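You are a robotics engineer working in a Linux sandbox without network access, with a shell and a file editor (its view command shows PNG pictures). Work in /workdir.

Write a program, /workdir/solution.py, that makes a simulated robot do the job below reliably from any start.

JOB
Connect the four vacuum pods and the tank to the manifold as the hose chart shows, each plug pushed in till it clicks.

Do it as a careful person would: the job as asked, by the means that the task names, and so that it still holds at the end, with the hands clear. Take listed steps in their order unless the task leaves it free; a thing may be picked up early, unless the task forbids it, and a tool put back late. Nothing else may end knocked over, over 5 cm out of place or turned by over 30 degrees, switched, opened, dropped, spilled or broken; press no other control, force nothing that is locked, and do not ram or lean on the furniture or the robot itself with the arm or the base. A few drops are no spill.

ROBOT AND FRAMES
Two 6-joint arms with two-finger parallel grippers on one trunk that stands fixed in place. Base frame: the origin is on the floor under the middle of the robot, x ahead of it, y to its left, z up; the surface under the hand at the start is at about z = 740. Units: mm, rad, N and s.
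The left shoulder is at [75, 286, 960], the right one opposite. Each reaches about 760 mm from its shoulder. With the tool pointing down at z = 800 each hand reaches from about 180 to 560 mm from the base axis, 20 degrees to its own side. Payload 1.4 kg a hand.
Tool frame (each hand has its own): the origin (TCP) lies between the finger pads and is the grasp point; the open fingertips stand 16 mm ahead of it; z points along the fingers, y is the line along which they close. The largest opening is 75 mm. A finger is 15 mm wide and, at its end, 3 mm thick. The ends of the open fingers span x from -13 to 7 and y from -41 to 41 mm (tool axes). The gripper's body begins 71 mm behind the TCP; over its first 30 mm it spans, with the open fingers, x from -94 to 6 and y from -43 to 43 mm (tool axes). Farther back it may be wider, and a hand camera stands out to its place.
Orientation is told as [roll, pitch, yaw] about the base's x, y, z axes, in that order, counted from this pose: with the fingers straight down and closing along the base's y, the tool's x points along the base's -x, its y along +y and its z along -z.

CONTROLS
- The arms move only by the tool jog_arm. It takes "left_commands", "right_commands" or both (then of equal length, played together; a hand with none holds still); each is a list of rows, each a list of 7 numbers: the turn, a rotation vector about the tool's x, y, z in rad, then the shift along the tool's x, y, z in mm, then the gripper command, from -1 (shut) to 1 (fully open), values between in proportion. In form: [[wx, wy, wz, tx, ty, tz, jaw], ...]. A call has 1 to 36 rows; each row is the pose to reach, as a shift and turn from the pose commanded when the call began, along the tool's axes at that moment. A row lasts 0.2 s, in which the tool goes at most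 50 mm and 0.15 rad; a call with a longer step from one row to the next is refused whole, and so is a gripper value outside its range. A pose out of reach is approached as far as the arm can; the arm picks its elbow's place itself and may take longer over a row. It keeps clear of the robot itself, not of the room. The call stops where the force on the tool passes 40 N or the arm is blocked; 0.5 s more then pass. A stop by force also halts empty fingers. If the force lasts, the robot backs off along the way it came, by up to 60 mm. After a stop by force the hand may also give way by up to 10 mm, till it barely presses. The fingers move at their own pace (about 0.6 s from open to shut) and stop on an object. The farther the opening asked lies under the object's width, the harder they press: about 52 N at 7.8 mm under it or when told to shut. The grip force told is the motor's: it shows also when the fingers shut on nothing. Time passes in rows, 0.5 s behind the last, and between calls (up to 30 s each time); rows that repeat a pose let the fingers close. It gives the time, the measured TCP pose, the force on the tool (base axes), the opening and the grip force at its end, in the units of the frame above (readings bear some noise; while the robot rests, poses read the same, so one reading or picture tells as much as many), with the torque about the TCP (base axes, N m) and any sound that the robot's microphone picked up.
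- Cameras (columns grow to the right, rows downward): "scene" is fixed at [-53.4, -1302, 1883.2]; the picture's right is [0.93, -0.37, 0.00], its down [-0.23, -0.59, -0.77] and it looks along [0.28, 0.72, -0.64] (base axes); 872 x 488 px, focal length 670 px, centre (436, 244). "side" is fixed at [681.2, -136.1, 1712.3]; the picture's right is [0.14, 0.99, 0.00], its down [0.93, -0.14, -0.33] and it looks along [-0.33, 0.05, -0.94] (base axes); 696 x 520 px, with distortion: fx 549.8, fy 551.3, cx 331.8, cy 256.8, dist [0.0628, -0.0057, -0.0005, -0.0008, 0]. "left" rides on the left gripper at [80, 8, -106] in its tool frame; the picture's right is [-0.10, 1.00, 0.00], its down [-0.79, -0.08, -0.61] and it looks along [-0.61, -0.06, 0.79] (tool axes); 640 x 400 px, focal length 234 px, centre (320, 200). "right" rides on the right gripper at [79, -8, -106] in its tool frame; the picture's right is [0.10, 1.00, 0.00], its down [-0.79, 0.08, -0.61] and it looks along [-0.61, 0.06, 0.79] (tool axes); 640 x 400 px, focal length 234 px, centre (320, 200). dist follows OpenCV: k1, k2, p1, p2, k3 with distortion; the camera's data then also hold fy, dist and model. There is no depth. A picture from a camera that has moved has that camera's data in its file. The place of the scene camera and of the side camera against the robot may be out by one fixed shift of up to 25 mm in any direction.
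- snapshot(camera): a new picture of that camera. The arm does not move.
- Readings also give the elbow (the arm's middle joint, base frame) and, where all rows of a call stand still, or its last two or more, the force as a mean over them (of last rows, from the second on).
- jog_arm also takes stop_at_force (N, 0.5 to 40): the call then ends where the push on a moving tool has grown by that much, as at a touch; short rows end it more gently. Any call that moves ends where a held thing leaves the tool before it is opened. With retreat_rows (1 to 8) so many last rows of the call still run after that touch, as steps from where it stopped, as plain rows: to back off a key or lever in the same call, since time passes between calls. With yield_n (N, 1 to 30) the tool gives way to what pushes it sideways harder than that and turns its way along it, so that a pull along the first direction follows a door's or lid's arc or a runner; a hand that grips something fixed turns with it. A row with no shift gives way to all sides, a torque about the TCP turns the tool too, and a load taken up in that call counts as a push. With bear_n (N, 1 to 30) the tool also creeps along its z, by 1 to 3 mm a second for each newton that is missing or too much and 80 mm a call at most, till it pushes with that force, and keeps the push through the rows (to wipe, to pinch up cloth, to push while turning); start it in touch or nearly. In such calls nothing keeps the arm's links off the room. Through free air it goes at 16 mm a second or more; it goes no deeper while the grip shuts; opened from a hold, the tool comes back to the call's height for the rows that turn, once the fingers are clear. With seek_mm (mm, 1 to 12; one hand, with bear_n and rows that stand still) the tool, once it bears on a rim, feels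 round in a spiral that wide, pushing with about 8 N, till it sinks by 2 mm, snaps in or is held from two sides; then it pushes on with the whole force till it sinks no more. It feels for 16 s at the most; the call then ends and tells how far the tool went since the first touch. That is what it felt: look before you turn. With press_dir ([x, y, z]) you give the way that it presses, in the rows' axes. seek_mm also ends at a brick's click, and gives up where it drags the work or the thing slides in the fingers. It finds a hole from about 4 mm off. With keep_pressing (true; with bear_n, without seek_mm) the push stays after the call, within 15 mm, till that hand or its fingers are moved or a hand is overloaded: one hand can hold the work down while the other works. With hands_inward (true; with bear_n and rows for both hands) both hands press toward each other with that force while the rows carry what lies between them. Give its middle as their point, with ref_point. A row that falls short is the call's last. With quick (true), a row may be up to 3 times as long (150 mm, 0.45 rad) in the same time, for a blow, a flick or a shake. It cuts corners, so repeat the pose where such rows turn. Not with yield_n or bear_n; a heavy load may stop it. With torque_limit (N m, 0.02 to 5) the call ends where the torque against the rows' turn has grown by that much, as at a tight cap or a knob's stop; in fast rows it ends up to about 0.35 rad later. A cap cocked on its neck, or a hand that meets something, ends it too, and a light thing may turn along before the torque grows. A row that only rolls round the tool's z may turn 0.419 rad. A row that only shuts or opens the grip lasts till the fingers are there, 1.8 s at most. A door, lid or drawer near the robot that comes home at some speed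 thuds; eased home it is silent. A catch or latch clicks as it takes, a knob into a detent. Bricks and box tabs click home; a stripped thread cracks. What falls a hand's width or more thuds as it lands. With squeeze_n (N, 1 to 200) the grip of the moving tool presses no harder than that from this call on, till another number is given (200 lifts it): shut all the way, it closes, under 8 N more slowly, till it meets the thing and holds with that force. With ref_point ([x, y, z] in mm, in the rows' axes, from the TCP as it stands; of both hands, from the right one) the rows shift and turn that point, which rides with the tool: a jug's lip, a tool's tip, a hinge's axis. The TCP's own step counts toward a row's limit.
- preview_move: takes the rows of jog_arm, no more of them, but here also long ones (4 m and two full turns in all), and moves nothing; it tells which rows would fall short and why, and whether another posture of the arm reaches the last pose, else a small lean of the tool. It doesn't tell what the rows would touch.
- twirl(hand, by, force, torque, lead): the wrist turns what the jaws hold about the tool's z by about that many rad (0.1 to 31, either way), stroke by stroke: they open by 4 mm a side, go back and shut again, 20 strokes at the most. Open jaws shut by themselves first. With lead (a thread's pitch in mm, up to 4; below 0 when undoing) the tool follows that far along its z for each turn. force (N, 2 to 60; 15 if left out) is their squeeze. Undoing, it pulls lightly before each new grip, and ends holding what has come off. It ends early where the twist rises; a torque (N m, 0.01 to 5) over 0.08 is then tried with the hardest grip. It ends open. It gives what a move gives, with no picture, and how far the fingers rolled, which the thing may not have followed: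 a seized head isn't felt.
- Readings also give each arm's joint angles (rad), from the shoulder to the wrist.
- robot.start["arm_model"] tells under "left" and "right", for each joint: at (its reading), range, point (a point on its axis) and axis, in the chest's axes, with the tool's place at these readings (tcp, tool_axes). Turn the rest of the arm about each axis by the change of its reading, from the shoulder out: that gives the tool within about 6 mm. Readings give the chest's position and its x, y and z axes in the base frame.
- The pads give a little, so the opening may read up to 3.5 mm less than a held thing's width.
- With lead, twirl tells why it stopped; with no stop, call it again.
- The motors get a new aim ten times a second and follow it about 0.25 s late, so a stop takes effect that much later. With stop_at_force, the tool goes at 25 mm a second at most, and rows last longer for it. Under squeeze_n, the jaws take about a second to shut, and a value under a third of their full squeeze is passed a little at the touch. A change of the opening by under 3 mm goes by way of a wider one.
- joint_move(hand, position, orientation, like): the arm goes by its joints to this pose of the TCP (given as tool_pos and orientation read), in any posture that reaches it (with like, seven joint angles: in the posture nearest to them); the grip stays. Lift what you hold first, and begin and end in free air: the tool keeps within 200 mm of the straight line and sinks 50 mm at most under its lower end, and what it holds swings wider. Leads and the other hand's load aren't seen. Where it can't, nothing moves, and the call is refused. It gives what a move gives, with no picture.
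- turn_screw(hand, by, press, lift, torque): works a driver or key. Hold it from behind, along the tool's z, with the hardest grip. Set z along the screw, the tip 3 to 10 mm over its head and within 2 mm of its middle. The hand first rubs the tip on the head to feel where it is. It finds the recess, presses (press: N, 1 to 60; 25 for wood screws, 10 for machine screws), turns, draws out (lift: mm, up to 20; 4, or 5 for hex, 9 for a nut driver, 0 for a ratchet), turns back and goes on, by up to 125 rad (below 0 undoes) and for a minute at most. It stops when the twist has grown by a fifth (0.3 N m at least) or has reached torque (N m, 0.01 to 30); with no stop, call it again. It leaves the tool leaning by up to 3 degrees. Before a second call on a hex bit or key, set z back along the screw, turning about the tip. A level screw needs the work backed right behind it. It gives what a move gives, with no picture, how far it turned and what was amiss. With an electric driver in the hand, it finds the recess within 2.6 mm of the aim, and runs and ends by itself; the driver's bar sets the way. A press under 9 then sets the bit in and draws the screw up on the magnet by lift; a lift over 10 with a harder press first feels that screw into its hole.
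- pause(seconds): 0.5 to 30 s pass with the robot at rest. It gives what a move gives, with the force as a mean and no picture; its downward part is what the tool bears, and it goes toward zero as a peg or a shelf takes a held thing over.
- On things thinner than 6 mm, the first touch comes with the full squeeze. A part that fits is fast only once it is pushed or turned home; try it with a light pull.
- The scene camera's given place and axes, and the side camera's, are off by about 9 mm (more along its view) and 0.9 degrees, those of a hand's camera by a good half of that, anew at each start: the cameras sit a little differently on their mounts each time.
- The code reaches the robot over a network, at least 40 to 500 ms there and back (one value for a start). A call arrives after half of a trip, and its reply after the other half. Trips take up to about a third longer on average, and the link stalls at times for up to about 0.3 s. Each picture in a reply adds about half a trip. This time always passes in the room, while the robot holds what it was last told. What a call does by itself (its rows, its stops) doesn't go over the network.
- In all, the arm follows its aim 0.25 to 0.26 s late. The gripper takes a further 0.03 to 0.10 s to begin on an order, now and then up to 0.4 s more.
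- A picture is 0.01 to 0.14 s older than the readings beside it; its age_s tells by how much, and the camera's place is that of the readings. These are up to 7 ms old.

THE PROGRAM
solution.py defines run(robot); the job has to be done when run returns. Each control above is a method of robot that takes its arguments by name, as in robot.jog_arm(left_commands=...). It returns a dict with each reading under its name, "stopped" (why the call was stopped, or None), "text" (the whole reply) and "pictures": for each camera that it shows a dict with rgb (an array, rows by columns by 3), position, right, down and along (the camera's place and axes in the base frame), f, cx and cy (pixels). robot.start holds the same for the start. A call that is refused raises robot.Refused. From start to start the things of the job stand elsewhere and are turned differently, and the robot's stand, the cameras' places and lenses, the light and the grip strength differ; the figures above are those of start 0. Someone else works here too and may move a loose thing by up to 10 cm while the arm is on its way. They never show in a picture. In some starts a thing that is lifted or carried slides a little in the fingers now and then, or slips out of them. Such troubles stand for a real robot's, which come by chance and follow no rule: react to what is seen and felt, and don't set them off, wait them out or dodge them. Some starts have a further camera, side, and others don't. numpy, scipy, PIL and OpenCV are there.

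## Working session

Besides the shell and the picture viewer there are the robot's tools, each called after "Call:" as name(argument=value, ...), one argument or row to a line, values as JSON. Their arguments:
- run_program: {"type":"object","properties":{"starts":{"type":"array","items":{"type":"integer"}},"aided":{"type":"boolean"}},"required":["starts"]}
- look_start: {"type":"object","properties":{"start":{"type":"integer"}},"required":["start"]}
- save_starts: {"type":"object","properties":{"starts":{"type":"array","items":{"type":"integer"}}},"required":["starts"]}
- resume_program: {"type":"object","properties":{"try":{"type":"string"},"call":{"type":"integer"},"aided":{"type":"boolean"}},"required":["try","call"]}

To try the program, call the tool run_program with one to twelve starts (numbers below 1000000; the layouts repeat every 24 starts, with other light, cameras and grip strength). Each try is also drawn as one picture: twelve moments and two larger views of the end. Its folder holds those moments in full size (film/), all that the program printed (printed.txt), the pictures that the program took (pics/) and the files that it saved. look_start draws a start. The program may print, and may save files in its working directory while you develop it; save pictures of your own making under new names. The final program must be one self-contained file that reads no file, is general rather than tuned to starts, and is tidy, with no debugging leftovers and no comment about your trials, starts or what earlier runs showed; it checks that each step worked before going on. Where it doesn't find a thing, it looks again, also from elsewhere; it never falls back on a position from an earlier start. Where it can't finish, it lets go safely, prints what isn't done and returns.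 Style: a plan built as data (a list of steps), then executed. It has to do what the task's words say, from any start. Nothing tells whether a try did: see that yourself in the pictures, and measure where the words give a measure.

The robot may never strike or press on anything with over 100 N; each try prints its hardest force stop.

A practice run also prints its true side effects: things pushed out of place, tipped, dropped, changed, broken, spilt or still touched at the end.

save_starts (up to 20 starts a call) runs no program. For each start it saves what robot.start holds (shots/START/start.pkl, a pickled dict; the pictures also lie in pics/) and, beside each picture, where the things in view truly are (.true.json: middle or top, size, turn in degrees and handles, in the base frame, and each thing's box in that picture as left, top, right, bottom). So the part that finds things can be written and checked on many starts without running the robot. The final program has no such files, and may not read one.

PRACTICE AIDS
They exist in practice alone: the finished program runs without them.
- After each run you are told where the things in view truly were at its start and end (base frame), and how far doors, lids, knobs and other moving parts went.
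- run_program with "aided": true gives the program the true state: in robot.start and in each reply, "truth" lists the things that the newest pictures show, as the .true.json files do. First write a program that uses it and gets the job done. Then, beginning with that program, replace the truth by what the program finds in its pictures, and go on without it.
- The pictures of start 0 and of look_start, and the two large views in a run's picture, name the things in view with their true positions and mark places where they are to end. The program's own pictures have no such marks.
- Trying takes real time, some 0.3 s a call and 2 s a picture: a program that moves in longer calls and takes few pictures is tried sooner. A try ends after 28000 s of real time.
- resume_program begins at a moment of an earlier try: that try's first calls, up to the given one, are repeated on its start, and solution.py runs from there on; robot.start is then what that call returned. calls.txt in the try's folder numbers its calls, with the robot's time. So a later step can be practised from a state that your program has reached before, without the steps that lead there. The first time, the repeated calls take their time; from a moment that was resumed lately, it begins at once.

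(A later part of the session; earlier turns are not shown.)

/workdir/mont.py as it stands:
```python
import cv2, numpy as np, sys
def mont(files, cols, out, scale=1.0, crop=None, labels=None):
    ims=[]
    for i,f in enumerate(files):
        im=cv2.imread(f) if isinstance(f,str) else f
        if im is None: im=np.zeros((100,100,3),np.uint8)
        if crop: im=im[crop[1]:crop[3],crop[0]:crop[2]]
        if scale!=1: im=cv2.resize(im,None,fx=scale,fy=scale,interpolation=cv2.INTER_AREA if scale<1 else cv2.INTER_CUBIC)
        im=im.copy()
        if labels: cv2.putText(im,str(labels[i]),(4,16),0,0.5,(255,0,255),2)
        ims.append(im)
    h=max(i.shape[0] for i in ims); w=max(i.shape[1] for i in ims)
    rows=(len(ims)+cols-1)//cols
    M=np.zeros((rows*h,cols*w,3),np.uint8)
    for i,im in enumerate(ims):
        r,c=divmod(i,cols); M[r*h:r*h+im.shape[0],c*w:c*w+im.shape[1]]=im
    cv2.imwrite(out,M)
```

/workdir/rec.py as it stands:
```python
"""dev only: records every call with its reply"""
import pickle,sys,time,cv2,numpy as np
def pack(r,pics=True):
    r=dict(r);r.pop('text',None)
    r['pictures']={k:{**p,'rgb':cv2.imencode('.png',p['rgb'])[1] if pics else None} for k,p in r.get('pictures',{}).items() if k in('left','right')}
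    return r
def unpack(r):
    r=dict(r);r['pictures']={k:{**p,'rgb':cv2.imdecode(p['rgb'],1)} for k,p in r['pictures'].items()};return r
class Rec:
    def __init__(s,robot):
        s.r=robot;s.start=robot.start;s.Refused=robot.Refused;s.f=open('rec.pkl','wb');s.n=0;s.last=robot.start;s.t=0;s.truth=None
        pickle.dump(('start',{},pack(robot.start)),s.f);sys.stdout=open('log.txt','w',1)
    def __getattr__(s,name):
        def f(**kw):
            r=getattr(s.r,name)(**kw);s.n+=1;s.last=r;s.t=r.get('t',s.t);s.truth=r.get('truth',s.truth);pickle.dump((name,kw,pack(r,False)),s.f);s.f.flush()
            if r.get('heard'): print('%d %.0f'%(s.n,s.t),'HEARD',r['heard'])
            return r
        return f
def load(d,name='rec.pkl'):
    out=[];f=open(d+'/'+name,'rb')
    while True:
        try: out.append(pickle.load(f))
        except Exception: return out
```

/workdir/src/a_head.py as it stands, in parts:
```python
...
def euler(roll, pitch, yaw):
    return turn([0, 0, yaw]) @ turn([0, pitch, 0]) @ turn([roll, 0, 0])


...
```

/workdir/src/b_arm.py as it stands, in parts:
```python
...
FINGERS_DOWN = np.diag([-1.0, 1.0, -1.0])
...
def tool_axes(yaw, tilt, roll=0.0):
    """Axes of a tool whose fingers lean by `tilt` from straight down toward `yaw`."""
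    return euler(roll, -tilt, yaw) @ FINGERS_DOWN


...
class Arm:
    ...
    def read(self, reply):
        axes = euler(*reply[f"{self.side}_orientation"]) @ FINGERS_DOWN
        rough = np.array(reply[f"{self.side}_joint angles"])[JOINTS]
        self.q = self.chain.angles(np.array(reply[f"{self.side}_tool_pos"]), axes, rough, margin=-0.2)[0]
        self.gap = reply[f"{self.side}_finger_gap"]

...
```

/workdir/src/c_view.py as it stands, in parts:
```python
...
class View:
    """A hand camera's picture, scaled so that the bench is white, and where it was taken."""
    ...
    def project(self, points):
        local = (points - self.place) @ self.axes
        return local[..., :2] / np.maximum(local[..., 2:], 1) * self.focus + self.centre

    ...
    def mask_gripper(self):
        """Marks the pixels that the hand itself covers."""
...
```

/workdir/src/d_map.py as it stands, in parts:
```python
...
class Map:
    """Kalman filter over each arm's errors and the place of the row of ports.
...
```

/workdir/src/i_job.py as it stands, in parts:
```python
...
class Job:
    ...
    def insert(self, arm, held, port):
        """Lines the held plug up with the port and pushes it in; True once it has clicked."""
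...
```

```bash
cd /workdir; grep -v option runs/015_start0/log.txt | cut -c1-230 | head -90
```

```text
6 5 drift 1.76
10 9 survey [509.9 -69.0   0.0] [17, 24]
13 12 chart [(('yellow', 'blue', 'red', 'yellow', 'green', 'blue', 'black', 'red', 'green', 'black'), 18)]
16 21 STEP Step(colour='red', port='A', other_port='POD 3') right red [319.9  68.7 747.4] yaw 114.0 pitch -0.5 fit 0.77
18 28 drift 1.63
20 29 drift 1.38
22 30 drift 1.46
24 32 high red [314.9  72.7 746.9] yaw 115.2 pitch -1.2 fit 0.79 (0.6108652381980153, 0, 0)
26 34 drift 1.47
28 35 drift 1.59
30 36 drift 1.59
32 38 low red [314.9  73.0 747.6] yaw 115.1 pitch -0.5 fit 0.77 0.09 TRUE [330.0, 63.0, 748.0] 86
34 41 down [-0.8 -0.7  2.1]
35 42 gap 13.90
37 47 aside ['POD 2', 'A', 'B', 'C', 'D', 'IN', 'POD 1'] [508.7  20.6 771.0]
37 47 held red [ 3.0 -0.0 12.8] yaw -180.0 pitch 36.2 fit 1.00 -> red [ 1.8  0.1 11.9] yaw -179.9 pitch 36.9 fit 0.36 red [426.3  54.5 804.1] yaw 1.3 pitch -0.6 fit 0.36 TRUE [432.0, 50.0, 806.0] 89
39 48 slit ['POD 1', 'POD 2', 'B', 'C', 'D', 'IN'] [508.7  20.6 771.0] [ 1.0 -0.6  0.8]
39 48 held red [ 3.0 -0.0 12.8] yaw -180.0 pitch 36.2 fit 1.00 -> red [ 1.6  0.2 11.7] yaw -179.8 pitch 37.1 fit 0.29 red [444.2  21.3 771.6] yaw -0.4 pitch -0.8 fit 0.29 TRUE [450.0, 17.0, 774.0] 89
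42 53 RESULT A False
45 56 STEP Step(colour='yellow', port='B', other_port='POD 1') right yellow [ 276.5 -335.7  747.5] yaw -85.3 pitch 0.0 fit 0.74
47 62 drift 0.91
49 64 drift 1.22
51 65 drift 1.37
53 66 high yellow [ 275.4 -333.6  746.4] yaw -84.9 pitch -4.0 fit 0.81 (0.6108652381980153, 0, 0)
55 68 drift 1.36
57 70 drift 1.23
59 71 drift 1.12
61 72 low yellow [ 276.1 -335.2  745.0] yaw -85.1 pitch -3.3 fit 0.82 0.13 TRUE [285.0, -337.0, 747.0] 90
63 75 down [-1.8 -0.9  1.1]
64 76 gap 14.10
66 80 aside ['IN', 'D', 'B', 'A', 'POD 3', 'POD 2', 'POD 1'] [509.1 -24.5 771.0]
66 80 held yellow [ 2.9  0.0 11.6] yaw -180.0 pitch 38.8 fit 1.00 -> yellow [ 2.7  0.1 11.4] yaw 180.0 pitch 39.0 fit 0.24 yellow [428.7 -62.2 806.2] yaw 0.0 pitch 0.3 fit 0.24 TRUE [437.0, -67.0, 808.0] 94
68 82 slit ['POD 1', 'POD 2', 'C', 'D', 'IN', 'POD 3'] [509.0 -24.6 771.0] [-0.4 -0.2 -0.7]
68 82 held yellow [ 2.9  0.0 11.6] yaw -180.0 pitch 38.8 fit 1.00 -> yellow [1.8 0.5 9.9] yaw -180.0 pitch 34.1 fit 0.25 yellow [442.5 -22.9 770.3] yaw 1.2 pitch 4.3 fit 0.25 TRUE [452.0, -28.0, 770.0] 94
71 87 RESULT B False
74 89 STEP Step(colour='red', port='POD 3', other_port='A') right red [ 379.6 -397.1  747.4] yaw -67.5 pitch -0.8 fit 0.74
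76 94 drift 0.69
78 96 drift 1.17
80 97 drift 1.15
82 99 high red [ 380.3 -398.5  746.5] yaw -68.7 pitch -2.7 fit 0.81 (0.6108652381980153, 0, 0)
84 101 drift 0.67
86 102 drift 0.87
88 103 drift 0.94
90 105 low red [ 382.6 -400.5  744.8] yaw -68.8 pitch -5.2 fit 0.81 0.16 TRUE [389.0, -402.0, 747.0] 90
92 108 down [-1.0  0.5  0.9]
93 109 gap 14.00
95 112 drift 0.56
96 114 aside ['C', 'D', 'IN', 'B', 'A', 'POD 3', 'POD 4', 'TANK'] [ 511.7 -264.7  771.0]
96 114 held red [ 1.9  0.0 12.1] yaw -180.0 pitch 40.5 fit 1.00 -> red [ 2.3  0.3 12.4] yaw -179.8 pitch 40.2 fit 0.35 red [ 429.6 -301.6  806.7] yaw -0.3 pitch 0.8 fit 0.35 TRUE [435.0, -306.0, 809.0] 96
98 115 drift 0.49
99 117 slit ['POD 4', 'TANK', 'IN', 'D', 'C', 'B', 'A'] [ 511.8 -264.6  771.0] [-1.7  3.0 -1.1]
99 117 held red [ 1.9  0.0 12.1] yaw -180.0 pitch 40.5 fit 1.00 -> red [ 1.9  0.6 12.0] yaw -180.0 pitch 40.4 fit 0.12 red [ 443.9 -259.8  767.9] yaw 1.4 pitch -0.1 fit 0.12 TRUE [450.0, -265.0, 770.0] 95
102 121 RESULT POD 3 False
105 123 STEP Step(colour='black', port='TANK', other_port='IN') right black [196.7 148.6 747.5] yaw 91.0 pitch -0.5 fit 0.69
107 129 drift 3.39
109 131 drift 1.35
111 132 drift 1.26
113 134 high None None
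113 134 RESULT TANK False
116 138 STEP Step(colour='blue', port='POD 2', other_port='D') left blue [355.0 230.0 747.3] yaw 98.4 pitch 0.7 fit 1.00
118 144 drift 0.90
120 145 drift 0.76
122 147 drift 0.77
124 148 high blue [358.0 231.8 746.2] yaw 96.5 pitch -2.2 fit 0.82 (0.6108652381980153, -0.42, 0)
126 150 drift 1.07
128 152 drift 0.87
130 153 drift 0.81
132 154 low blue [359.0 233.0 746.8] yaw 97.9 pitch -0.7 fit 0.80 0.06 TRUE [370.0, 227.0, 747.0] 90
134 157 down [-0.6  0.1  1.4]
135 158 gap 14.00
137 162 drift 1.26
139 163 drift 1.47
141 165 drift 1.36
143 166 aside ['B', 'A', 'C', 'D', 'IN', 'POD 2', 'POD 1'] [507.4 145.0 771.0]
143 166 held blue [ 3.6 -0.0 11.6] yaw 180.0 pitch 36.4 fit 1.00 -> blue [ 4.6 -0.4 11.9] yaw 179.7 pitch 36.1 fit 0.37 blue [422.0 176.9 803.8] yaw 0.8 pitch 0.6 fit 0.37 TRUE [428.0, 173.0, 806.0] 92
146 169 drift 1.39
148 171 drift 1.25
150 172 drift 1.25
152 173 slit ['POD 1', 'POD 2', 'A', 'B', 'C', 'D', 'IN'] [507.3 145.3 771.0] [ 1.5  2.8 -0.1]
152 173 held blue [ 3.6 -0.0 11.6] yaw 180.0 pitch 36.4 fit 1.00 -> blue [ 4.5 -0.5 11.6] yaw 179.7 pitch 36.2 fit 0.32 blue [442.3 144.6 768.4] yaw 1.4 pitch 0.3 fit 0.32 TRUE [449.0, 141.0, 771.0] 91
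153 175 near 18 [-0.1 -1.8 -0.1] TRUE [471.0, 137.0, 773.0] 91
154 176 near 6 [-0.6  0.8 -0.2] TRUE [483.0, 139.0, 773.0] 91
155 177 near -3 [ 0.0 -0.2  0.3] TRUE [492.0, 137.0, 774.0] 91
156 178 push 4 [ 5.8 -0.0  2.9]  TRUE [497.0, 137.0, 776.0] 92
157 179 push 10 [7.6 0.6 4.0]  TRUE [497.0, 137.0, 776.0] 92
158 180 push 16 [9.2 1.1 5.1]  TRUE [498.0, 137.0, 776.0] 92
159 181 push 20 [10.6  1.7  6.0]  TRUE [498.0, 137.0, 776.0] 92
160 182 push 23 [11.8  2.0  6.6]  TRUE [498.0, 137.0, 776.0] 92
161 183 STOPPED stopped in row 1 (left hand): the arm was blocked; the commanded pose is now the measured one [array([489.9, 146.0, 786.6,   0.0,   0.7,  -0.0])]
161 183 push 26 [6.8 0.8 3.3]  TRUE [497.0, 137.0, 776.0] 92
```

```bash
cd /workdir; cat > off.py <<'E'
"""offline helpers"""
import glob,sys,time,json,types
from rec import load,unpack
from mont import mont
from dbg import show
log=lambda *a:None
keep_view=log;true=lambda p:''
exec(''.join(open(f).read()+'\n' for f in sorted(glob.glob('/workdir/src/*.py'))))
np.set_printoptions(suppress=True,linewidth=200,precision=2)
def bgr(v,g=200): return np.clip(v.rgb[...,::-1]*g,0,255).astype(np.uint8).copy()
def mkview(d):
    a=types.SimpleNamespace(side=d['side'],q=d['q'],gap=d['gap'],white=d['white'],camera_place=d['camera_place'],camera_axes=d['camera_axes'])
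    v=View(dict(rgb=cv2.imdecode(d['rgb'],1),f=d['f'],cx=d['c'][0],cy=d['c'][1]),a)
    for k in('place','axes','tool_place','tool_axes','ports','n','truth','state','cov'): setattr(v,k,d[k])
    v.mask_gripper();v.map=Map();v.map.state=d['state'].copy();v.map.cov=d['cov'].copy();v.map.row_found=True;return v
def rundir(r): return glob.glob(f'/workdir/runs/*{r}')[0] if not r.startswith('/') else r
def views(r): return {d['n']:d for d in load(rundir(r),'views.pkl')}
def zoom(v,centre,size,k,pts=(),mask=False,g=200):
    c=np.round(centre).astype(int);x0,y0=c[0]-size[0]//2,c[1]-size[1]//2
    M=np.array([[k,0,-k*x0+(k-1)/2],[0,k,-k*y0+(k-1)/2]],float);im=cv2.warpAffine(bgr(v,g),M,(int(size[0]*k),int(size[1]*k)),flags=cv2.INTER_CUBIC)
    if mask:
        m=cv2.warpAffine(v.blind,M,im.shape[1::-1],flags=cv2.INTER_NEAREST).astype(np.uint8);im[cv2.morphologyEx(m,cv2.MORPH_GRADIENT,np.ones((2,2)))>0]=(255,255,0)
    for P,col in pts:
        for p in np.reshape(P,(-1,2)):
            if np.isfinite(p).all(): cv2.circle(im,tuple((M@np.r_[p,1]).round().astype(int)),1,col,-1)
    return im
E
cat > /tmp/a.py <<'E'
import sys; sys.path.insert(0,'/workdir')
from off import *
L=load('runs/015_start0');last=L[0][2]
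for i,(n,k,r) in enumerate(L[:45]):
    if n=='snapshot' or n=='start':
        sd=k.get('camera','right');R=euler(*last[sd+'_orientation'])@FINGERS_DOWN;d=np.array(r['pictures'][sd]['position'])-last[sd+'_tool_pos']
        print(i,sd,R.T@d,last[sd+'_tool_pos'],last[sd+'_orientation'],r['pictures'][sd]['position'],r.get('t'))
    else: last=r
V=views('015_start0');ims=[];lab=[]
for n in (32,37,39,61,66,68,92-2,96,99,132,143,152):
    v=mkview(V[n]);ims.append(zoom(v,v.project(v.tool_place+v.tool_axes@[0,0,12]),(110,90),2.9,mask=True));lab.append(n)
mont(ims,3,'v/a.png',labels=lab)
E
python /tmp/a.py
```

```text
0 right [  79.74   -6.92 -106.27] [338.7, -203.5, 981.0] [0.009, -0.005, 0.009] [ 258.50 -212.10 1086.80] 0.0
2 right [  79.69   -6.74 -106.32] [309.7, -382.3, 920.5] [-0.003, 0.002, -0.004] [ 230.20 -388.40 1027.00] None
3 left [  79.53    8.03 -107.57] [308.8, 379.8, 920.7] [0.009, -0.003, 0.007] [ 228.90  386.30 1028.10] None
5 right [  79.18   -7.08 -105.75] [318.8, -378.1, 899.1] [0.003, -0.606, 0.0] [ 193.50 -385.50  940.90] None
6 left [  78.17    7.62 -106.89] [319.2, 381.3, 900.3] [-0.004, -0.606, -0.002] [194.10 389.60 943.60] None
9 right [  79.90   -6.78 -106.75] [319.7, -169.3, 900.4] [0.005, -0.606, 0.007] [ 193.30 -177.50  942.60] None
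10 left [  79.05    7.81 -107.22] [317.6, 168.3, 900.1] [0.003, -0.607, -0.012] [191.60 177.30 943.10] None
12 right [  79.49   -6.81 -106.56] [404.6, -224.6, 1011.7] [-0.052, -1.009, 0.047] [ 272.10 -232.10 1001.30] None
13 left [  78.01    7.53 -106.78] [408.5, 98.1, 1014.2] [-0.159, -1.023, 0.15] [ 276.70  102.80 1001.90] None
15 right [  79.60   -6.99 -106.23] [307.2, -203.1, 1000.9] [0.016, -0.026, 0.033] [ 225.20 -214.50 1104.90] None
16 left [  79.18    8.15 -107.74] [311.9, 191.0, 999.4] [-0.029, -0.052, 0.035] [ 226.90  199.30 1102.60] None
18 right [  79.03   -8.08 -105.38] [330.9, 67.2, 840.7] [-0.056, -0.623, 2.046] [390.40 -43.70 880.40] None
20 right [  78.79   -7.72 -105.66] [331.2, 67.4, 840.4] [-0.057, -0.625, 2.047] [390.40 -43.70 880.20] None
22 right [  78.79   -7.84 -105.65] [331.2, 67.4, 840.3] [-0.057, -0.625, 2.046] [390.40 -43.70 880.10] None
24 right [  78.83   -7.93 -105.67] [331.1, 67.4, 840.2] [-0.057, -0.625, 2.046] [390.40 -43.70 880.00] None
26 right [  78.99   -7.90 -105.48] [328.1, 70.5, 785.5] [-0.057, -0.623, 2.07] [390.00 -39.10 825.30] None
28 right [  78.77   -8.00 -105.62] [328.3, 70.7, 785.4] [-0.06, -0.625, 2.07] [390.00 -39.00 825.20] None
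30 right [  78.77   -8.00 -105.62] [328.2, 70.6, 785.3] [-0.06, -0.625, 2.07] [389.90 -39.10 825.10] None
32 right [  78.77   -8.00 -105.62] [328.1, 70.6, 785.1] [-0.06, -0.625, 2.07] [389.80 -39.10 824.90] None
37 right [  79.83   -6.82 -106.18] [428.2, 55.5, 818.6] [-0.011, -0.649, 0.056] [300.90  42.70 855.00] None
39 right [  79.53   -6.79 -106.44] [446.3, 21.6, 785.4] [-0.004, -0.651, 0.023] [318.70  12.30 821.90] None
44 right [  79.68   -6.87 -106.25] [308.8, -200.4, 1002.1] [0.01, -0.028, 0.025] [ 226.40 -210.40 1106.00] None
```

View /workdir/v/a.png

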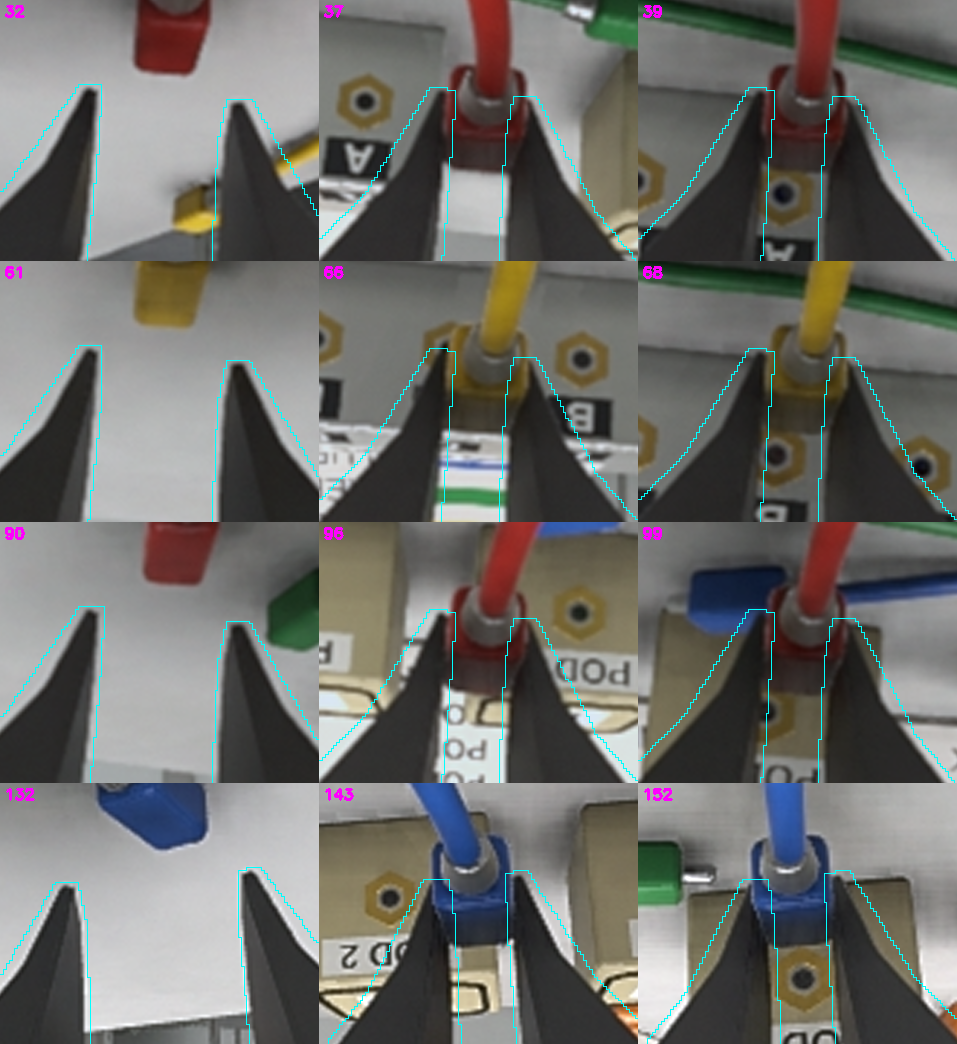

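```bash
cd /workdir; grep -hE "STEP|RESULT|STOPPED|HEARD|gap" runs/015_start[036]/log.txt | cut -c1-150 | sed 's/Step(colour=//; s/other_port=//' | awk '{printf "%s%s", ($3=="STEP"?"\n":" | "), $0}' | cut -c1-260; cat > /tmp/a.py <<'E'
import sys,re; sys.path.insert(0,'/workdir')
from off import *
ims=[];lab=[]
for r in('015_start0','015_start3','015_start6'):
    V=views(r)
    for l in open(rundir(r)+'/log.txt'):
        w=l.split()
        if w[2]=='held' and (w[3]=='black' or r!='015_start0'):
            v=mkview(V[int(w[0])]);ims.append((w[3]!='black',zoom(v,v.project(v.tool_place+v.tool_axes@[0,0,12]),(52,76),4,g=260),r[-1]+'.'+w[0]))
ims.sort(key=lambda a:a[0]);ims=ims[:10]+ims[10::3][:8]
mont([a[1] for a in ims],6,'v/a.png',labels=[a[2] for a in ims])
E
python /tmp/a.py
```

```text
16 21 STEP 'red', port='A', 'POD 3') right red [319.9  68.7 747.4] yaw 114.0 pitch -0.5 fit 0.77 | 35 42 gap 13.90 | 42 53 RESULT A False
45 56 STEP 'yellow', port='B', 'POD 1') right yellow [ 276.5 -335.7  747.5] yaw -85.3 pitch 0.0 fit 0.74 | 64 76 gap 14.10 | 71 87 RESULT B False
74 89 STEP 'red', port='POD 3', 'A') right red [ 379.6 -397.1  747.4] yaw -67.5 pitch -0.8 fit 0.74 | 93 109 gap 14.00 | 102 121 RESULT POD 3 False
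105 123 STEP 'black', port='TANK', 'IN') right black [196.7 148.6 747.5] yaw 91.0 pitch -0.5 fit 0.69 | 113 134 RESULT TANK False
116 138 STEP 'blue', port='POD 2', 'D') left blue [355.0 230.0 747.3] yaw 98.4 pitch 0.7 fit 1.00 | 135 158 gap 14.00 | 161 183 STOPPED stopped in row 1 (left hand): the arm was blocked; the commanded pose is now the measured one [array([489.9, 146.0, 786.6,  
304 320 STEP 'yellow', port='POD 1', 'B') left yellow [229.4 295.3 747.2] yaw 61.7 pitch 3.7 fit 1.00 | 323 341 gap 14.30 | 347 364 STOPPED stopped in row 1 (left hand): the arm was blocked; the commanded pose is now the measured one [array([482.5, 251.4, 787.
426 438 STEP 'yellow', port='B', 'POD 1') right yellow [411.5 -82.2 747.2] yaw -35.5 pitch 1.6 fit 0.82 | 439 453 gap 14.00 | 447 464 RESULT B False
15 22 STEP 'red', port='A', 'POD 3') right red [290.2 197.3 747.3] yaw 93.0 pitch -1.7 fit 1.00 | 34 48 gap 14.20 | 205 255 RESULT A False
209 260 STEP 'blue', port='D', 'POD 2') right blue [ 392.6 -103.3  747.1] yaw -77.5 pitch -5.1 fit 1.00 | 217 271 RESULT D False
220 275 STEP 'yellow', port='B', 'POD 1') right yellow [ 296.2 -396.4  747.5] yaw -74.2 pitch -0.1 fit 0.72 | 228 286 RESULT B False
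231 291 STEP 'red', port='POD 3', 'A') right red [ 306.5 -285.3  747.4] yaw -54.6 pitch -0.6 fit 0.80 | 250 316 gap 0.10 | 252 319 RESULT POD 3 False
255 322 STEP 'blue', port='POD 2', 'D') left blue [336.2 425.0 747.5] yaw 94.6 pitch -0.5 fit 0.73 | 267 340 STOPPED stopped in row 3 (left hand): the force on the tool passed its limit at 40 N (the readings are from after the stop); the commanded pos | 269 34
291 370 STEP 'black', port='TANK', 'IN') right black [ 353.2 -147.6  747.5] yaw -64.5 pitch -0.7 fit 0.92 | 299 382 RESULT TANK False
15 23 STEP 'yellow', port='B', 'POD 1') left yellow [ 250.0 -274.4  747.2] yaw -90.9 pitch 4.3 fit 1.00 | 25 41 gap 14.30 | 51 73 STOPPED stopped in row 1 (left hand): the arm was blocked; the commanded pose is now the measured one [array([497.4,  20.1, 782.7,
171 222 STEP 'blue', port='POD 2', 'D') left blue [488.3 328.5 747.4] yaw 69.9 pitch -1.5 fit 0.79 | 188 246 gap 0.00 | 190 250 RESULT POD 2 False
193 254 STEP 'red', port='A', 'POD 3') right red [353.4 132.4 747.2] yaw 88.1 pitch -4.2 fit 0.98 | 212 279 gap 14.10 | 232 305 RESULT A False
235 308 STEP 'red', port='POD 3', 'A') right red [ 348.9 -334.0  747.4] yaw -62.6 pitch -0.1 fit 0.74 | 253 332 STOPPED stopped in row 2 (right hand): the force on the tool passed its limit at 40 N (the readings are from after the stop); the commanded po | 254
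276 359 STEP 'black', port='IN', 'TANK') right black [143.0 325.1 747.5] yaw 89.0 pitch -0.5 fit 0.59 | 284 370 RESULT IN False
287 374 STEP 'red', port='POD 3', 'A') right red [ 436.9 -230.6  747.4] yaw -9.9 pitch -0.5 fit 0.74 | 296 389 STOPPED stopped in row 7 (right hand): the force on the tool passed its limit at 47 N (the readings are from after the stop); the commanded po | 306 
311 405 STEP 'red', port='A', 'POD 3') left red [418.7  85.4 747.4] yaw 20.5 pitch 0.4 fit 0.95 | 320 420 STOPPED stopped in row 4 (left hand): the force on the tool passed its limit at 48 N (the readings are from after the stop); the commanded pos | 322 423 g
```

View /workdir/v/a.png

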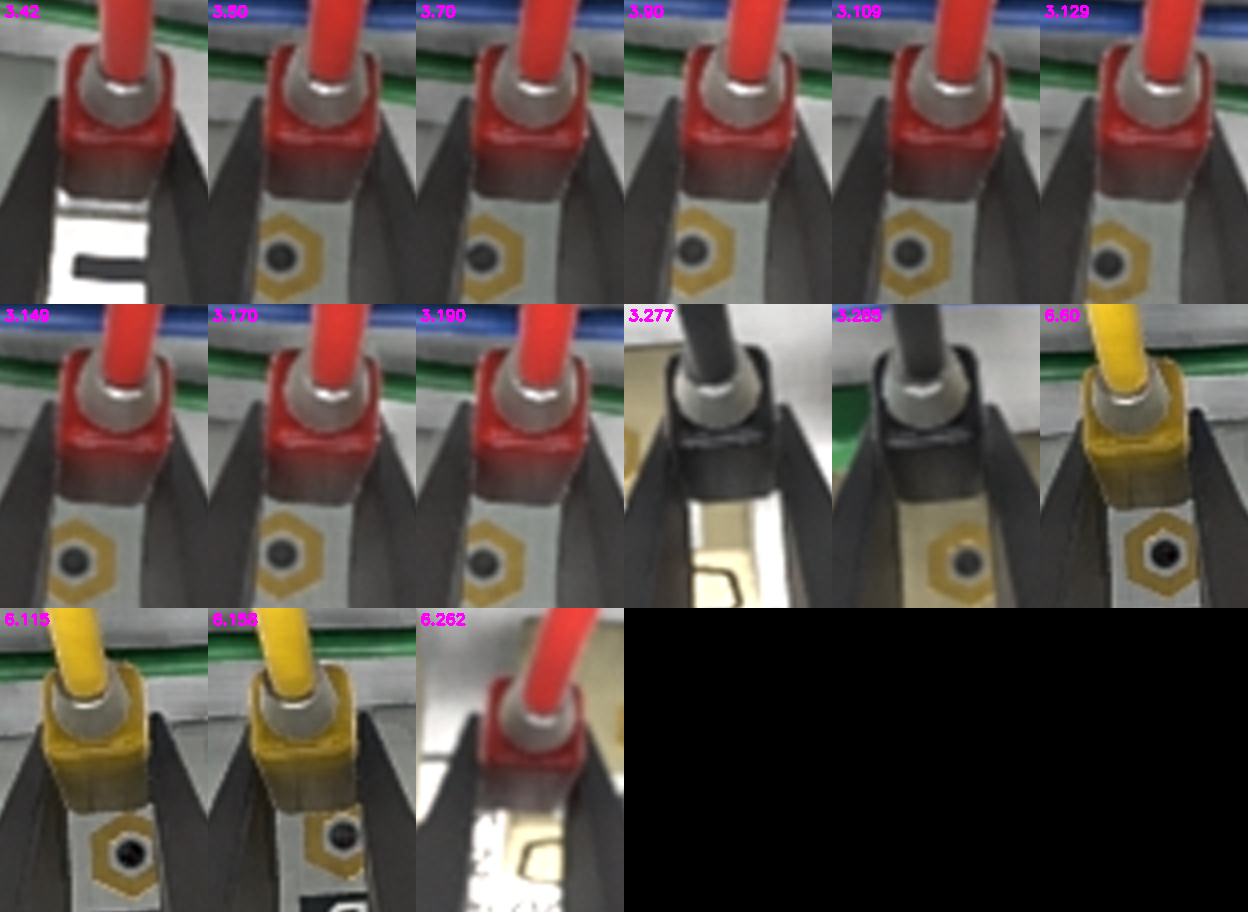

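```bash
cd /workdir; grep -vE "option|drift" runs/015_start3/log.txt | sed 's/held.*-> //' | cut -c1-170 | awk 'NR>2 && NR<26'; echo; grep -E "near -3|push 10|slit" runs/015_start3/log.txt | sed "s/\['.*'\]//" | cut -c1-120 | sed -n 4,24p; echo; grep -vE "option|drift" runs/015_start3/log.txt | awk '$1>=209 && $1<=270' | cut -c1-250
```

```text
15 22 STEP Step(colour='red', port='A', other_port='POD 3') right red [290.2 197.3 747.3] yaw 93.0 pitch -1.7 fit 1.00
23 35 high red [291.6 207.4 747.4] yaw 93.0 pitch -0.1 fit 0.83 (0.6108652381980153, 0, 0)
31 43 low red [293.3 204.3 751.1] yaw 93.0 pitch 1.5 fit 0.80 0.24 TRUE [292.0, 196.0, 747.0] 90
33 46 down [-0.0  0.2  2.9]
34 48 gap 14.20
42 58 aside ['D', 'IN', 'C', 'B', 'A', 'POD 2', 'POD 1'] [421.1 116.3 771.0]
42 58 red [ 3.5  0.2 12.2] yaw -179.8 pitch 34.1 fit 0.34 red [335.9 149.0 795.8] yaw 0.9 pitch -0.5 fit 0.34 TRUE [329.0, 148.0, 798.0] 90
50 66 slit ['D', 'C', 'B', 'IN', 'POD 2', 'POD 1'] [421.1 116.4 771.0] [ 1.0  0.5 -0.6]
50 66 red [ 3.6  0.1 12.2] yaw -179.9 pitch 34.1 fit 0.34 red [356.0 118.6 769.1] yaw -0.5 pitch -0.4 fit 0.34 TRUE [350.0, 117.0, 771.0] 90
51 69 near 18 [-0.7  1.1  2.1] TRUE [373.0, 116.0, 777.0] 90
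52 70 near 6 [ 1.0  0.3 -0.1] TRUE [386.0, 116.0, 775.0] 90
53 71 near -3 [-0.5  0.1 -0.6] TRUE [393.0, 116.0, 774.0] 90
54 72 push 4 [ 5.2 -1.0  0.8]  TRUE [398.0, 115.0, 774.0] 91
55 73 push 10 [ 7.4 -1.5  1.6]  TRUE [398.0, 115.0, 775.0] 91
56 74 push 16 [10.3 -2.1  1.3]  TRUE [399.0, 115.0, 773.0] 92
57 76 push 20 [12.4 -2.7  2.0]  TRUE [399.0, 115.0, 773.0] 92
58 77 push 23 [13.4 -3.0  2.4]  TRUE [399.0, 115.0, 773.0] 92
59 78 push 26 [15.6 -3.3  1.6]  TRUE [400.0, 115.0, 772.0] 91
60 79 push 29 [18.9 -3.2  1.9]  TRUE [403.0, 115.0, 771.0] 92
70 90 slit ['POD 2', 'B', 'C', 'D', 'IN', 'POD 1'] [421.1 116.3 771.0] [0.5 0.8 0.2]
70 90 red [ 3.6  0.2 11.9] yaw -180.0 pitch 34.2 fit 0.32 red [355.3 119.3 770.1] yaw 0.4 pitch -1.3 fit 0.32 TRUE [349.0, 118.0, 772.0] 89
71 92 near 18 [-0.8 -0.1  1.5] TRUE [371.0, 116.0, 776.0] 91
72 93 near 6 [ 0.9 -0.0  0.4] TRUE [385.0, 116.0, 775.0] 91

70 90 slit  [421.1 116.3 771.0] [0.5 0.8 0.2]
73 95 near -3 [ 0.5 -0.3 -0.2] TRUE [393.0, 116.0, 774.0] 90
75 97 push 10 [ 7.0 -0.6  2.7]  TRUE [397.0, 117.0, 776.0] 91
90 114 slit  [421.1 116.4 771.0] [0.7 0.8 0.6]
93 118 near -3 [-0.7 -1.2  0.1] TRUE [392.0, 115.0, 777.0] 90
95 121 push 10 [ 8.0 -1.1  1.9]  TRUE [397.0, 115.0, 778.0] 91
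109 137 slit  [421.1 116.3 771.0] [ 0.4 -0.9  0.5]
112 141 near -3 [ 0.6  0.4 -0.2] TRUE [393.0, 117.0, 772.0] 90
114 144 push 10 [ 9.4 -2.5  0.3]  TRUE [400.0, 115.0, 771.0] 92
129 160 slit  [421.1 116.3 771.0] [-0.2  0.1 -1.2]
132 165 near -3 [ 1.7 -1.8 -1.1] TRUE [395.0, 117.0, 773.0] 91
134 167 push 10 [ 6.6 -1.2  2.1]  TRUE [398.0, 117.0, 774.0] 91
149 184 slit  [421.1 116.3 771.0] [-2.1 -0.9  1.1]
152 189 near -3 [ 1.6 -0.5  0.4] TRUE [394.0, 114.0, 775.0] 91
154 191 push 10 [6.6 0.1 1.9]  TRUE [398.0, 115.0, 775.0] 91
170 209 slit  [421.1 116.3 771.0] [-0.5 -0.1  1.5]
173 214 near -3 [ 0.4 -0.4  0.3] TRUE [392.0, 116.0, 778.0] 90
175 216 push 10 [ 7.9 -0.1  2.4]  TRUE [397.0, 117.0, 779.0] 91
190 232 slit  [421.1 116.4 771.0] [-1.8  0.6 -0.1]
193 237 near -3 [ 1.1  0.2 -0.2] TRUE [394.0, 117.0, 770.0] 90
195 240 push 10 [ 9.3 -2.1  2.1]  TRUE [401.0, 115.0, 772.0] 91

209 260 STEP Step(colour='blue', port='D', other_port='POD 2') right blue [ 392.6 -103.3  747.1] yaw -77.5 pitch -5.1 fit 1.00
217 271 high None None
217 271 RESULT D False
220 275 STEP Step(colour='yellow', port='B', other_port='POD 1') right yellow [ 296.2 -396.4  747.5] yaw -74.2 pitch -0.1 fit 0.72
228 286 high None None
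228 286 RESULT B False
231 291 STEP Step(colour='red', port='POD 3', other_port='A') right red [ 306.5 -285.3  747.4] yaw -54.6 pitch -0.6 fit 0.80
239 303 high red [ 309.2 -287.0  746.6] yaw -50.6 pitch -3.4 fit 0.75 (0.6108652381980153, 0, 0)
247 312 low red [ 313.0 -289.5  743.3] yaw -50.8 pitch -4.1 fit 0.79 0.03 TRUE [309.0, -288.0, 747.0] 90
249 314 down [-35.2  -5.4  65.5]
250 316 gap 0.10
252 319 RESULT POD 3 False
255 322 STEP Step(colour='blue', port='POD 2', other_port='D') left blue [336.2 425.0 747.5] yaw 94.6 pitch -0.5 fit 0.73
258 329 high blue [339.5 420.3 747.3] yaw 92.2 pitch -0.9 fit 0.76 (0.6108652381980153, 0, 0)
266 338 low blue [342.6 419.2 746.7] yaw 92.5 pitch -2.3 fit 0.56 0.07 TRUE [339.0, 416.0, 747.0] 90
267 340 STOPPED stopped in row 3 (left hand): the force on the tool passed its limit at 40 N (the readings are from after the stop); the commanded pose is now the measured one [array([302.7, 396.0, 771.3,   1.6,   0.7,  -0.0])]
268 342 down [-5.1 -0.8  1.2]
269 343 gap 14.20
```

```bash
cd /workdir; cat > calls.py <<'E'
import sys; sys.path.insert(0,'/workdir')
from off import *
L=load(rundir(sys.argv[1]));sd=sys.argv[2];std={'t','stopped','pictures','truth','chest position','chest axes'}
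for i in range(int(sys.argv[3]),int(sys.argv[4])+1):
    n,k,r=L[i]
    if n!='jog_arm': continue
    rows=k.get(sd+'_commands')
    print(i,r['t'],len(rows) if rows else 0,np.array(rows[-1]).round(2) if rows else '',r[sd+'_tool_pos'],r[sd+'_joint angles'],r[sd+'_contact_force'],r['stopped'],{a:b for a,b in r.items() if a not in std and not a.startswith(('left','right'))})
    if len(sys.argv)>5 and rows: print(np.array(rows))
E
python calls.py 015_start3 right 232 250; python calls.py 015_start3 left 256 269;python calls.py 015_start6 right 244 254; grep -n -i -m5 "short" runs/015_start3/calls.txt | cut -c1-400; python - <<'E'
import pickle
st=pickle.load(open('/workdir/shots/0/start.pkl','rb'));m=st['arm_model']['right'];print(m['range'],m['point'],m['axis'],m['tcp'])
E
```

```text
232 297.2 13 [   0.10   -0.76    0.89   26.54 -125.69  101.34    0.33] [273.2, -305.1, 858.6] [0.202, -0.372, 0.0, 2.662, 0.508, 2.08, 1.058] [3.5, 2.8, 2.0] None {}
240 305.6 5 [ 0.02 -0.02 -0.08 33.23  0.05 29.19 -0.25] [273.5, -293.2, 819.6] [0.298, -0.18, 0.0, 2.723, 0.319, 2.138, 1.098] [0.2, 0.1, 2.9] None {}
248 313.3 5 [ 0.02 -0.01 -0.02 24.57  1.46 37.50 -0.25] [273.8, -293.3, 819.5] [0.298, -0.18, 0.0, 2.724, 0.316, 2.138, 1.098] [0.3, 0.2, 2.3] None {}
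249 314.4 5 [  0.03  -0.01  -0.01  33.81 -25.38  40.33  -0.25] [273.8, -293.3, 819.4] [0.298, -0.18, 0.0, 2.724, 0.316, 2.138, 1.098] [0.2, 1.2, 1.7] None {}
250 315.7 1 [ 0.00  0.00  0.00  0.00  0.00  0.00 -1.00] [273.1, -293.3, 818.6] [0.302, -0.175, 0.0, 2.724, 0.316, 2.14, 1.098] [-2.8, -2.0, 1.1] None {}
256 327.2 16 [ -0.45  -0.52  -1.41 -35.55 226.41 160.83   0.33] [318.2, 326.9, 923.8] [-0.061, -0.127, 0.0, 2.157, 0.873, 1.819, 0.77] [2.6, -0.9, 2.8] None {}
259 332.3 10 [ -0.23  -0.35  -0.61   6.49  64.91 129.17  -0.25] [296.1, 400.0, 801.6] [-0.138, 0.07, 0.0, 2.62, 0.199, 2.218, 1.328] [0.2, -0.4, 3.6] None {}
267 340.3 4 [-0.16  0.02  0.02 58.87  3.70 53.83 -0.25] [300.0, 395.9, 768.9] [-0.11, 0.276, 0.0, 2.555, 0.169, 2.239, 1.401] [4.2, -1.7, -3.7] stopped in row 3 (left hand): the force on the tool passed its limit at 40 N (the readings are from after the stop); the commanded pose is now the measured one {'stops so far': '1, the hardest at 40 N', 'stopped in row 3 (left hand)': 'the force on the tool passed its limit at 40 N (the readings are from after the stop); the commanded pose is now the measured one'}
268 342.0 4 [ -0.08   0.08  -0.05  -2.94 -37.80  24.68  -0.25] [335.0, 413.2, 755.2] [-0.187, 0.459, 0.0, 2.311, 0.3, 2.183, 1.403] [0.0, -3.0, 7.5] None {'stops so far': '1, the hardest at 40 N'}
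269 343.3 1 [ 0.00  0.00  0.00  0.00  0.00  0.00 -1.00] [338.5, 413.4, 755.1] [-0.19, 0.459, 0.0, 2.311, 0.286, 2.175, 1.405] [2.9, -1.5, 6.2] None {'stops so far': '1, the hardest at 40 N'}
244 322.1 4 [-0.00 -0.01  0.01 32.59 -0.60 42.64 -0.25] [352.8, -329.8, 787.3] [0.093, 0.244, 0.0, 2.47, 0.147, 2.147, 1.15] [0.7, -0.5, 3.4] None {'stops so far': '5, the hardest at 40 N'}
252 330.4 3 [-0.01  0.01 -0.02 11.15  1.72 21.17 -0.25] [357.5, -333.5, 764.2] [0.08, 0.347, 0.0, 2.47, 0.035, 2.147, 1.134] [-2.6, 1.2, 1.8] None {'stops so far': '5, the hardest at 40 N'}
253 331.8 2 [-0.01  0.00 -0.00  5.27 -0.26  7.22 -0.25] [356.7, -333.5, 758.1] [0.08, 0.372, 0.0, 2.475, 0.007, 2.145, 1.122] [-0.8, 1.8, 1.8] stopped in row 2 (right hand): the force on the tool passed its limit at 40 N (the readings are from after the stop); the commanded pose is now the measured one {'stops so far': '6, the hardest at 40 N', 'stopped in row 2 (right hand)': 'the force on the tool passed its limit at 40 N (the readings are from after the stop); the commanded pose is now the measured one'}
254 333.1 1 [ 0.00  0.00  0.00  0.00  0.00  0.00 -1.00] [357.3, -333.2, 758.5] [0.08, 0.372, 0.0, 2.473, 0.009, 2.145, 1.124] [-3.8, -0.9, 1.6] None {'stops so far': '6, the hardest at 40 N'}
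[[-2.58309, 3.01942], [-1.53589, 2.05949], [0.0, 0.0], [0.03491, 3.05433], [-1.53589, 1.53589], [0.03491, 3.10669], [-2.05949, 2.05949]] [[60.0, -300.0, -40.9], [79.2, -294.3, 0.0], [79.2, -294.3, 0.0], [139.5, -276.4, 256.4], [381.3, -204.7, 261.7], [419.7, -193.3, 188.0], [382.0, -204.2, 152.4]] [[0.0, 0.0, 1.0], [-0.2843, 0.9587, 0.0], [0.0, 0.0, 0.0], [-0.2843, 0.9587, 0.0], [-0.2843, 0.9587, 0.0], [-0.9587, -0.2843, -0.0073], [0.0049, 0.0091, -0.9999]] [338.6, -203.4, 21.2]
```

```bash
cd /workdir; sed -n '240,241p;249,251p' runs/015_start3/calls.txt | cut -c1-300; python calls.py 015_start6 right 288 307 | cut -c1-260; python calls.py 015_start6 left 312 322 | cut -c1-260; ls runs/015_start6/film; cat > /tmp/a.py <<'E'
import sys,re; sys.path.insert(0,'/workdir')
from off import *
V=views('015_start3');W=views('015_start6');U=views('015_start0')
mont([bgr(mkview(d)) for d in (V[217],V[228],V[299],V[266],W[251],U[104])],2,'v/a.png',labels=['3.217','3.228','3.299','3.266','6.251','0.104'])
E
python /tmp/a.py
```

```text
240 305.6 s jog_arm
241 306.0 s snapshot
249 314.4 s jog_arm
250 315.7 s jog_arm
251 317.0 s jog_arm
288 379.6 11 [   0.31   -0.46    0.46    0.22 -301.22  179.83    0.33] [422.1, -305.4, 866.5] [0.049, 0.098, 0.0, 2.285, 0.14, 1.758, 0.183] [0.0, 1.3, 3.9] None {'stops so far': '6, the hardest at 40 N'}
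296 388.9 7 [-0.04  0.02  0.03 79.95 97.15 79.95 -0.25] [420.5, -213.9, 759.1] [0.326, 0.485, 0.0, 2.304, -0.175, 1.883, 0.415] [-2.3, 0.2, 4.2] stopped in row 7 (right hand): the force on the tool passed its limit at 47 N (the readings are from after the stop
304 397.1 3 [ -0.07  -0.03   0.03 -22.97  -4.91   3.04  -0.25] [434.7, -224.9, 767.9] [0.258, 0.463, 0.0, 2.304, -0.211, 1.806, 0.38] [0.3, 0.5, -4.0] None {'stops so far': '7, the hardest at 47 N'}
305 398.4 2 [ 0.01 -0.00 -0.01  7.25 -1.49  8.98 -0.25] [436.1, -222.7, 759.1] [0.264, 0.497, 0.0, 2.304, -0.246, 1.806, 0.377] [-3.1, -1.3, 4.1] None {'stops so far': '7, the hardest at 47 N'}
306 399.7 1 [ 0.00  0.00  0.00  0.00  0.00  0.00 -1.00] [436.9, -222.4, 759.0] [0.264, 0.499, 0.0, 2.306, -0.258, 1.806, 0.377] [-0.8, -0.4, 4.3] None {'stops so far': '7, the hardest at 47 N'}
307 401.0 1 [ 0.00  0.00  0.00  0.00  0.00  0.00 -0.20] [437.1, -222.5, 759.1] [0.264, 0.499, 0.0, 2.306, -0.258, 1.808, 0.377] [-3.5, -1.2, 3.6] None {'stops so far': '7, the hardest at 47 N'}
312 410.4 10 [   0.05   -0.63   -0.31  -74.62 -110.74  125.08    0.33] [344.4, 106.7, 884.7] [0.611, 0.059, 0.0, 2.187, 0.473, 1.824, 1.035] [-0.4, 1.0, 2.7] None {'stops so far': '7, the hardest at 47 N'}
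316 415.4 7 [ -0.16  -0.20   0.11  27.90   5.44 107.09  -0.25] [370.3, 96.5, 776.8] [0.723, 0.476, 0.0, 2.173, 0.155, 2.112, 1.054] [1.0, 0.1, 3.4] None {'stops so far': '7, the hardest at 47 N'}
320 420.3 4 [ -0.07   0.01  -0.01  -5.18 -21.08  48.52  -0.25] [401.4, 87.6, 760.7] [0.696, 0.637, 0.0, 1.965, 0.257, 2.129, 1.037] [0.1, -3.3, 5.2] stopped in row 4 (left hand): the force on the tool passed its limit at 48 N (the readings are from after the s
321 421.8 3 [  0.02   0.01  -0.07 -13.18 -10.82  11.48  -0.25] [420.0, 87.9, 760.5] [0.658, 0.661, 0.0, 1.92, 0.253, 2.108, 1.061] [0.1, -0.5, 2.2] None {'stops so far': '8, the hardest at 48 N'}
322 423.2 1 [ 0.00  0.00  0.00  0.00  0.00  0.00 -1.00] [420.7, 87.5, 760.4] [0.656, 0.661, 0.0, 1.923, 0.243, 2.103, 1.061] [1.5, -2.6, 1.6] None {'stops so far': '8, the hardest at 48 N'}
00_0s.png
01_31s.png
02_58s.png
03_75s.png
04_97s.png
05_123s.png
06_156s.png
07_194s.png
08_244s.png
09_290s.png
10_359s.png
11_430s.png
```

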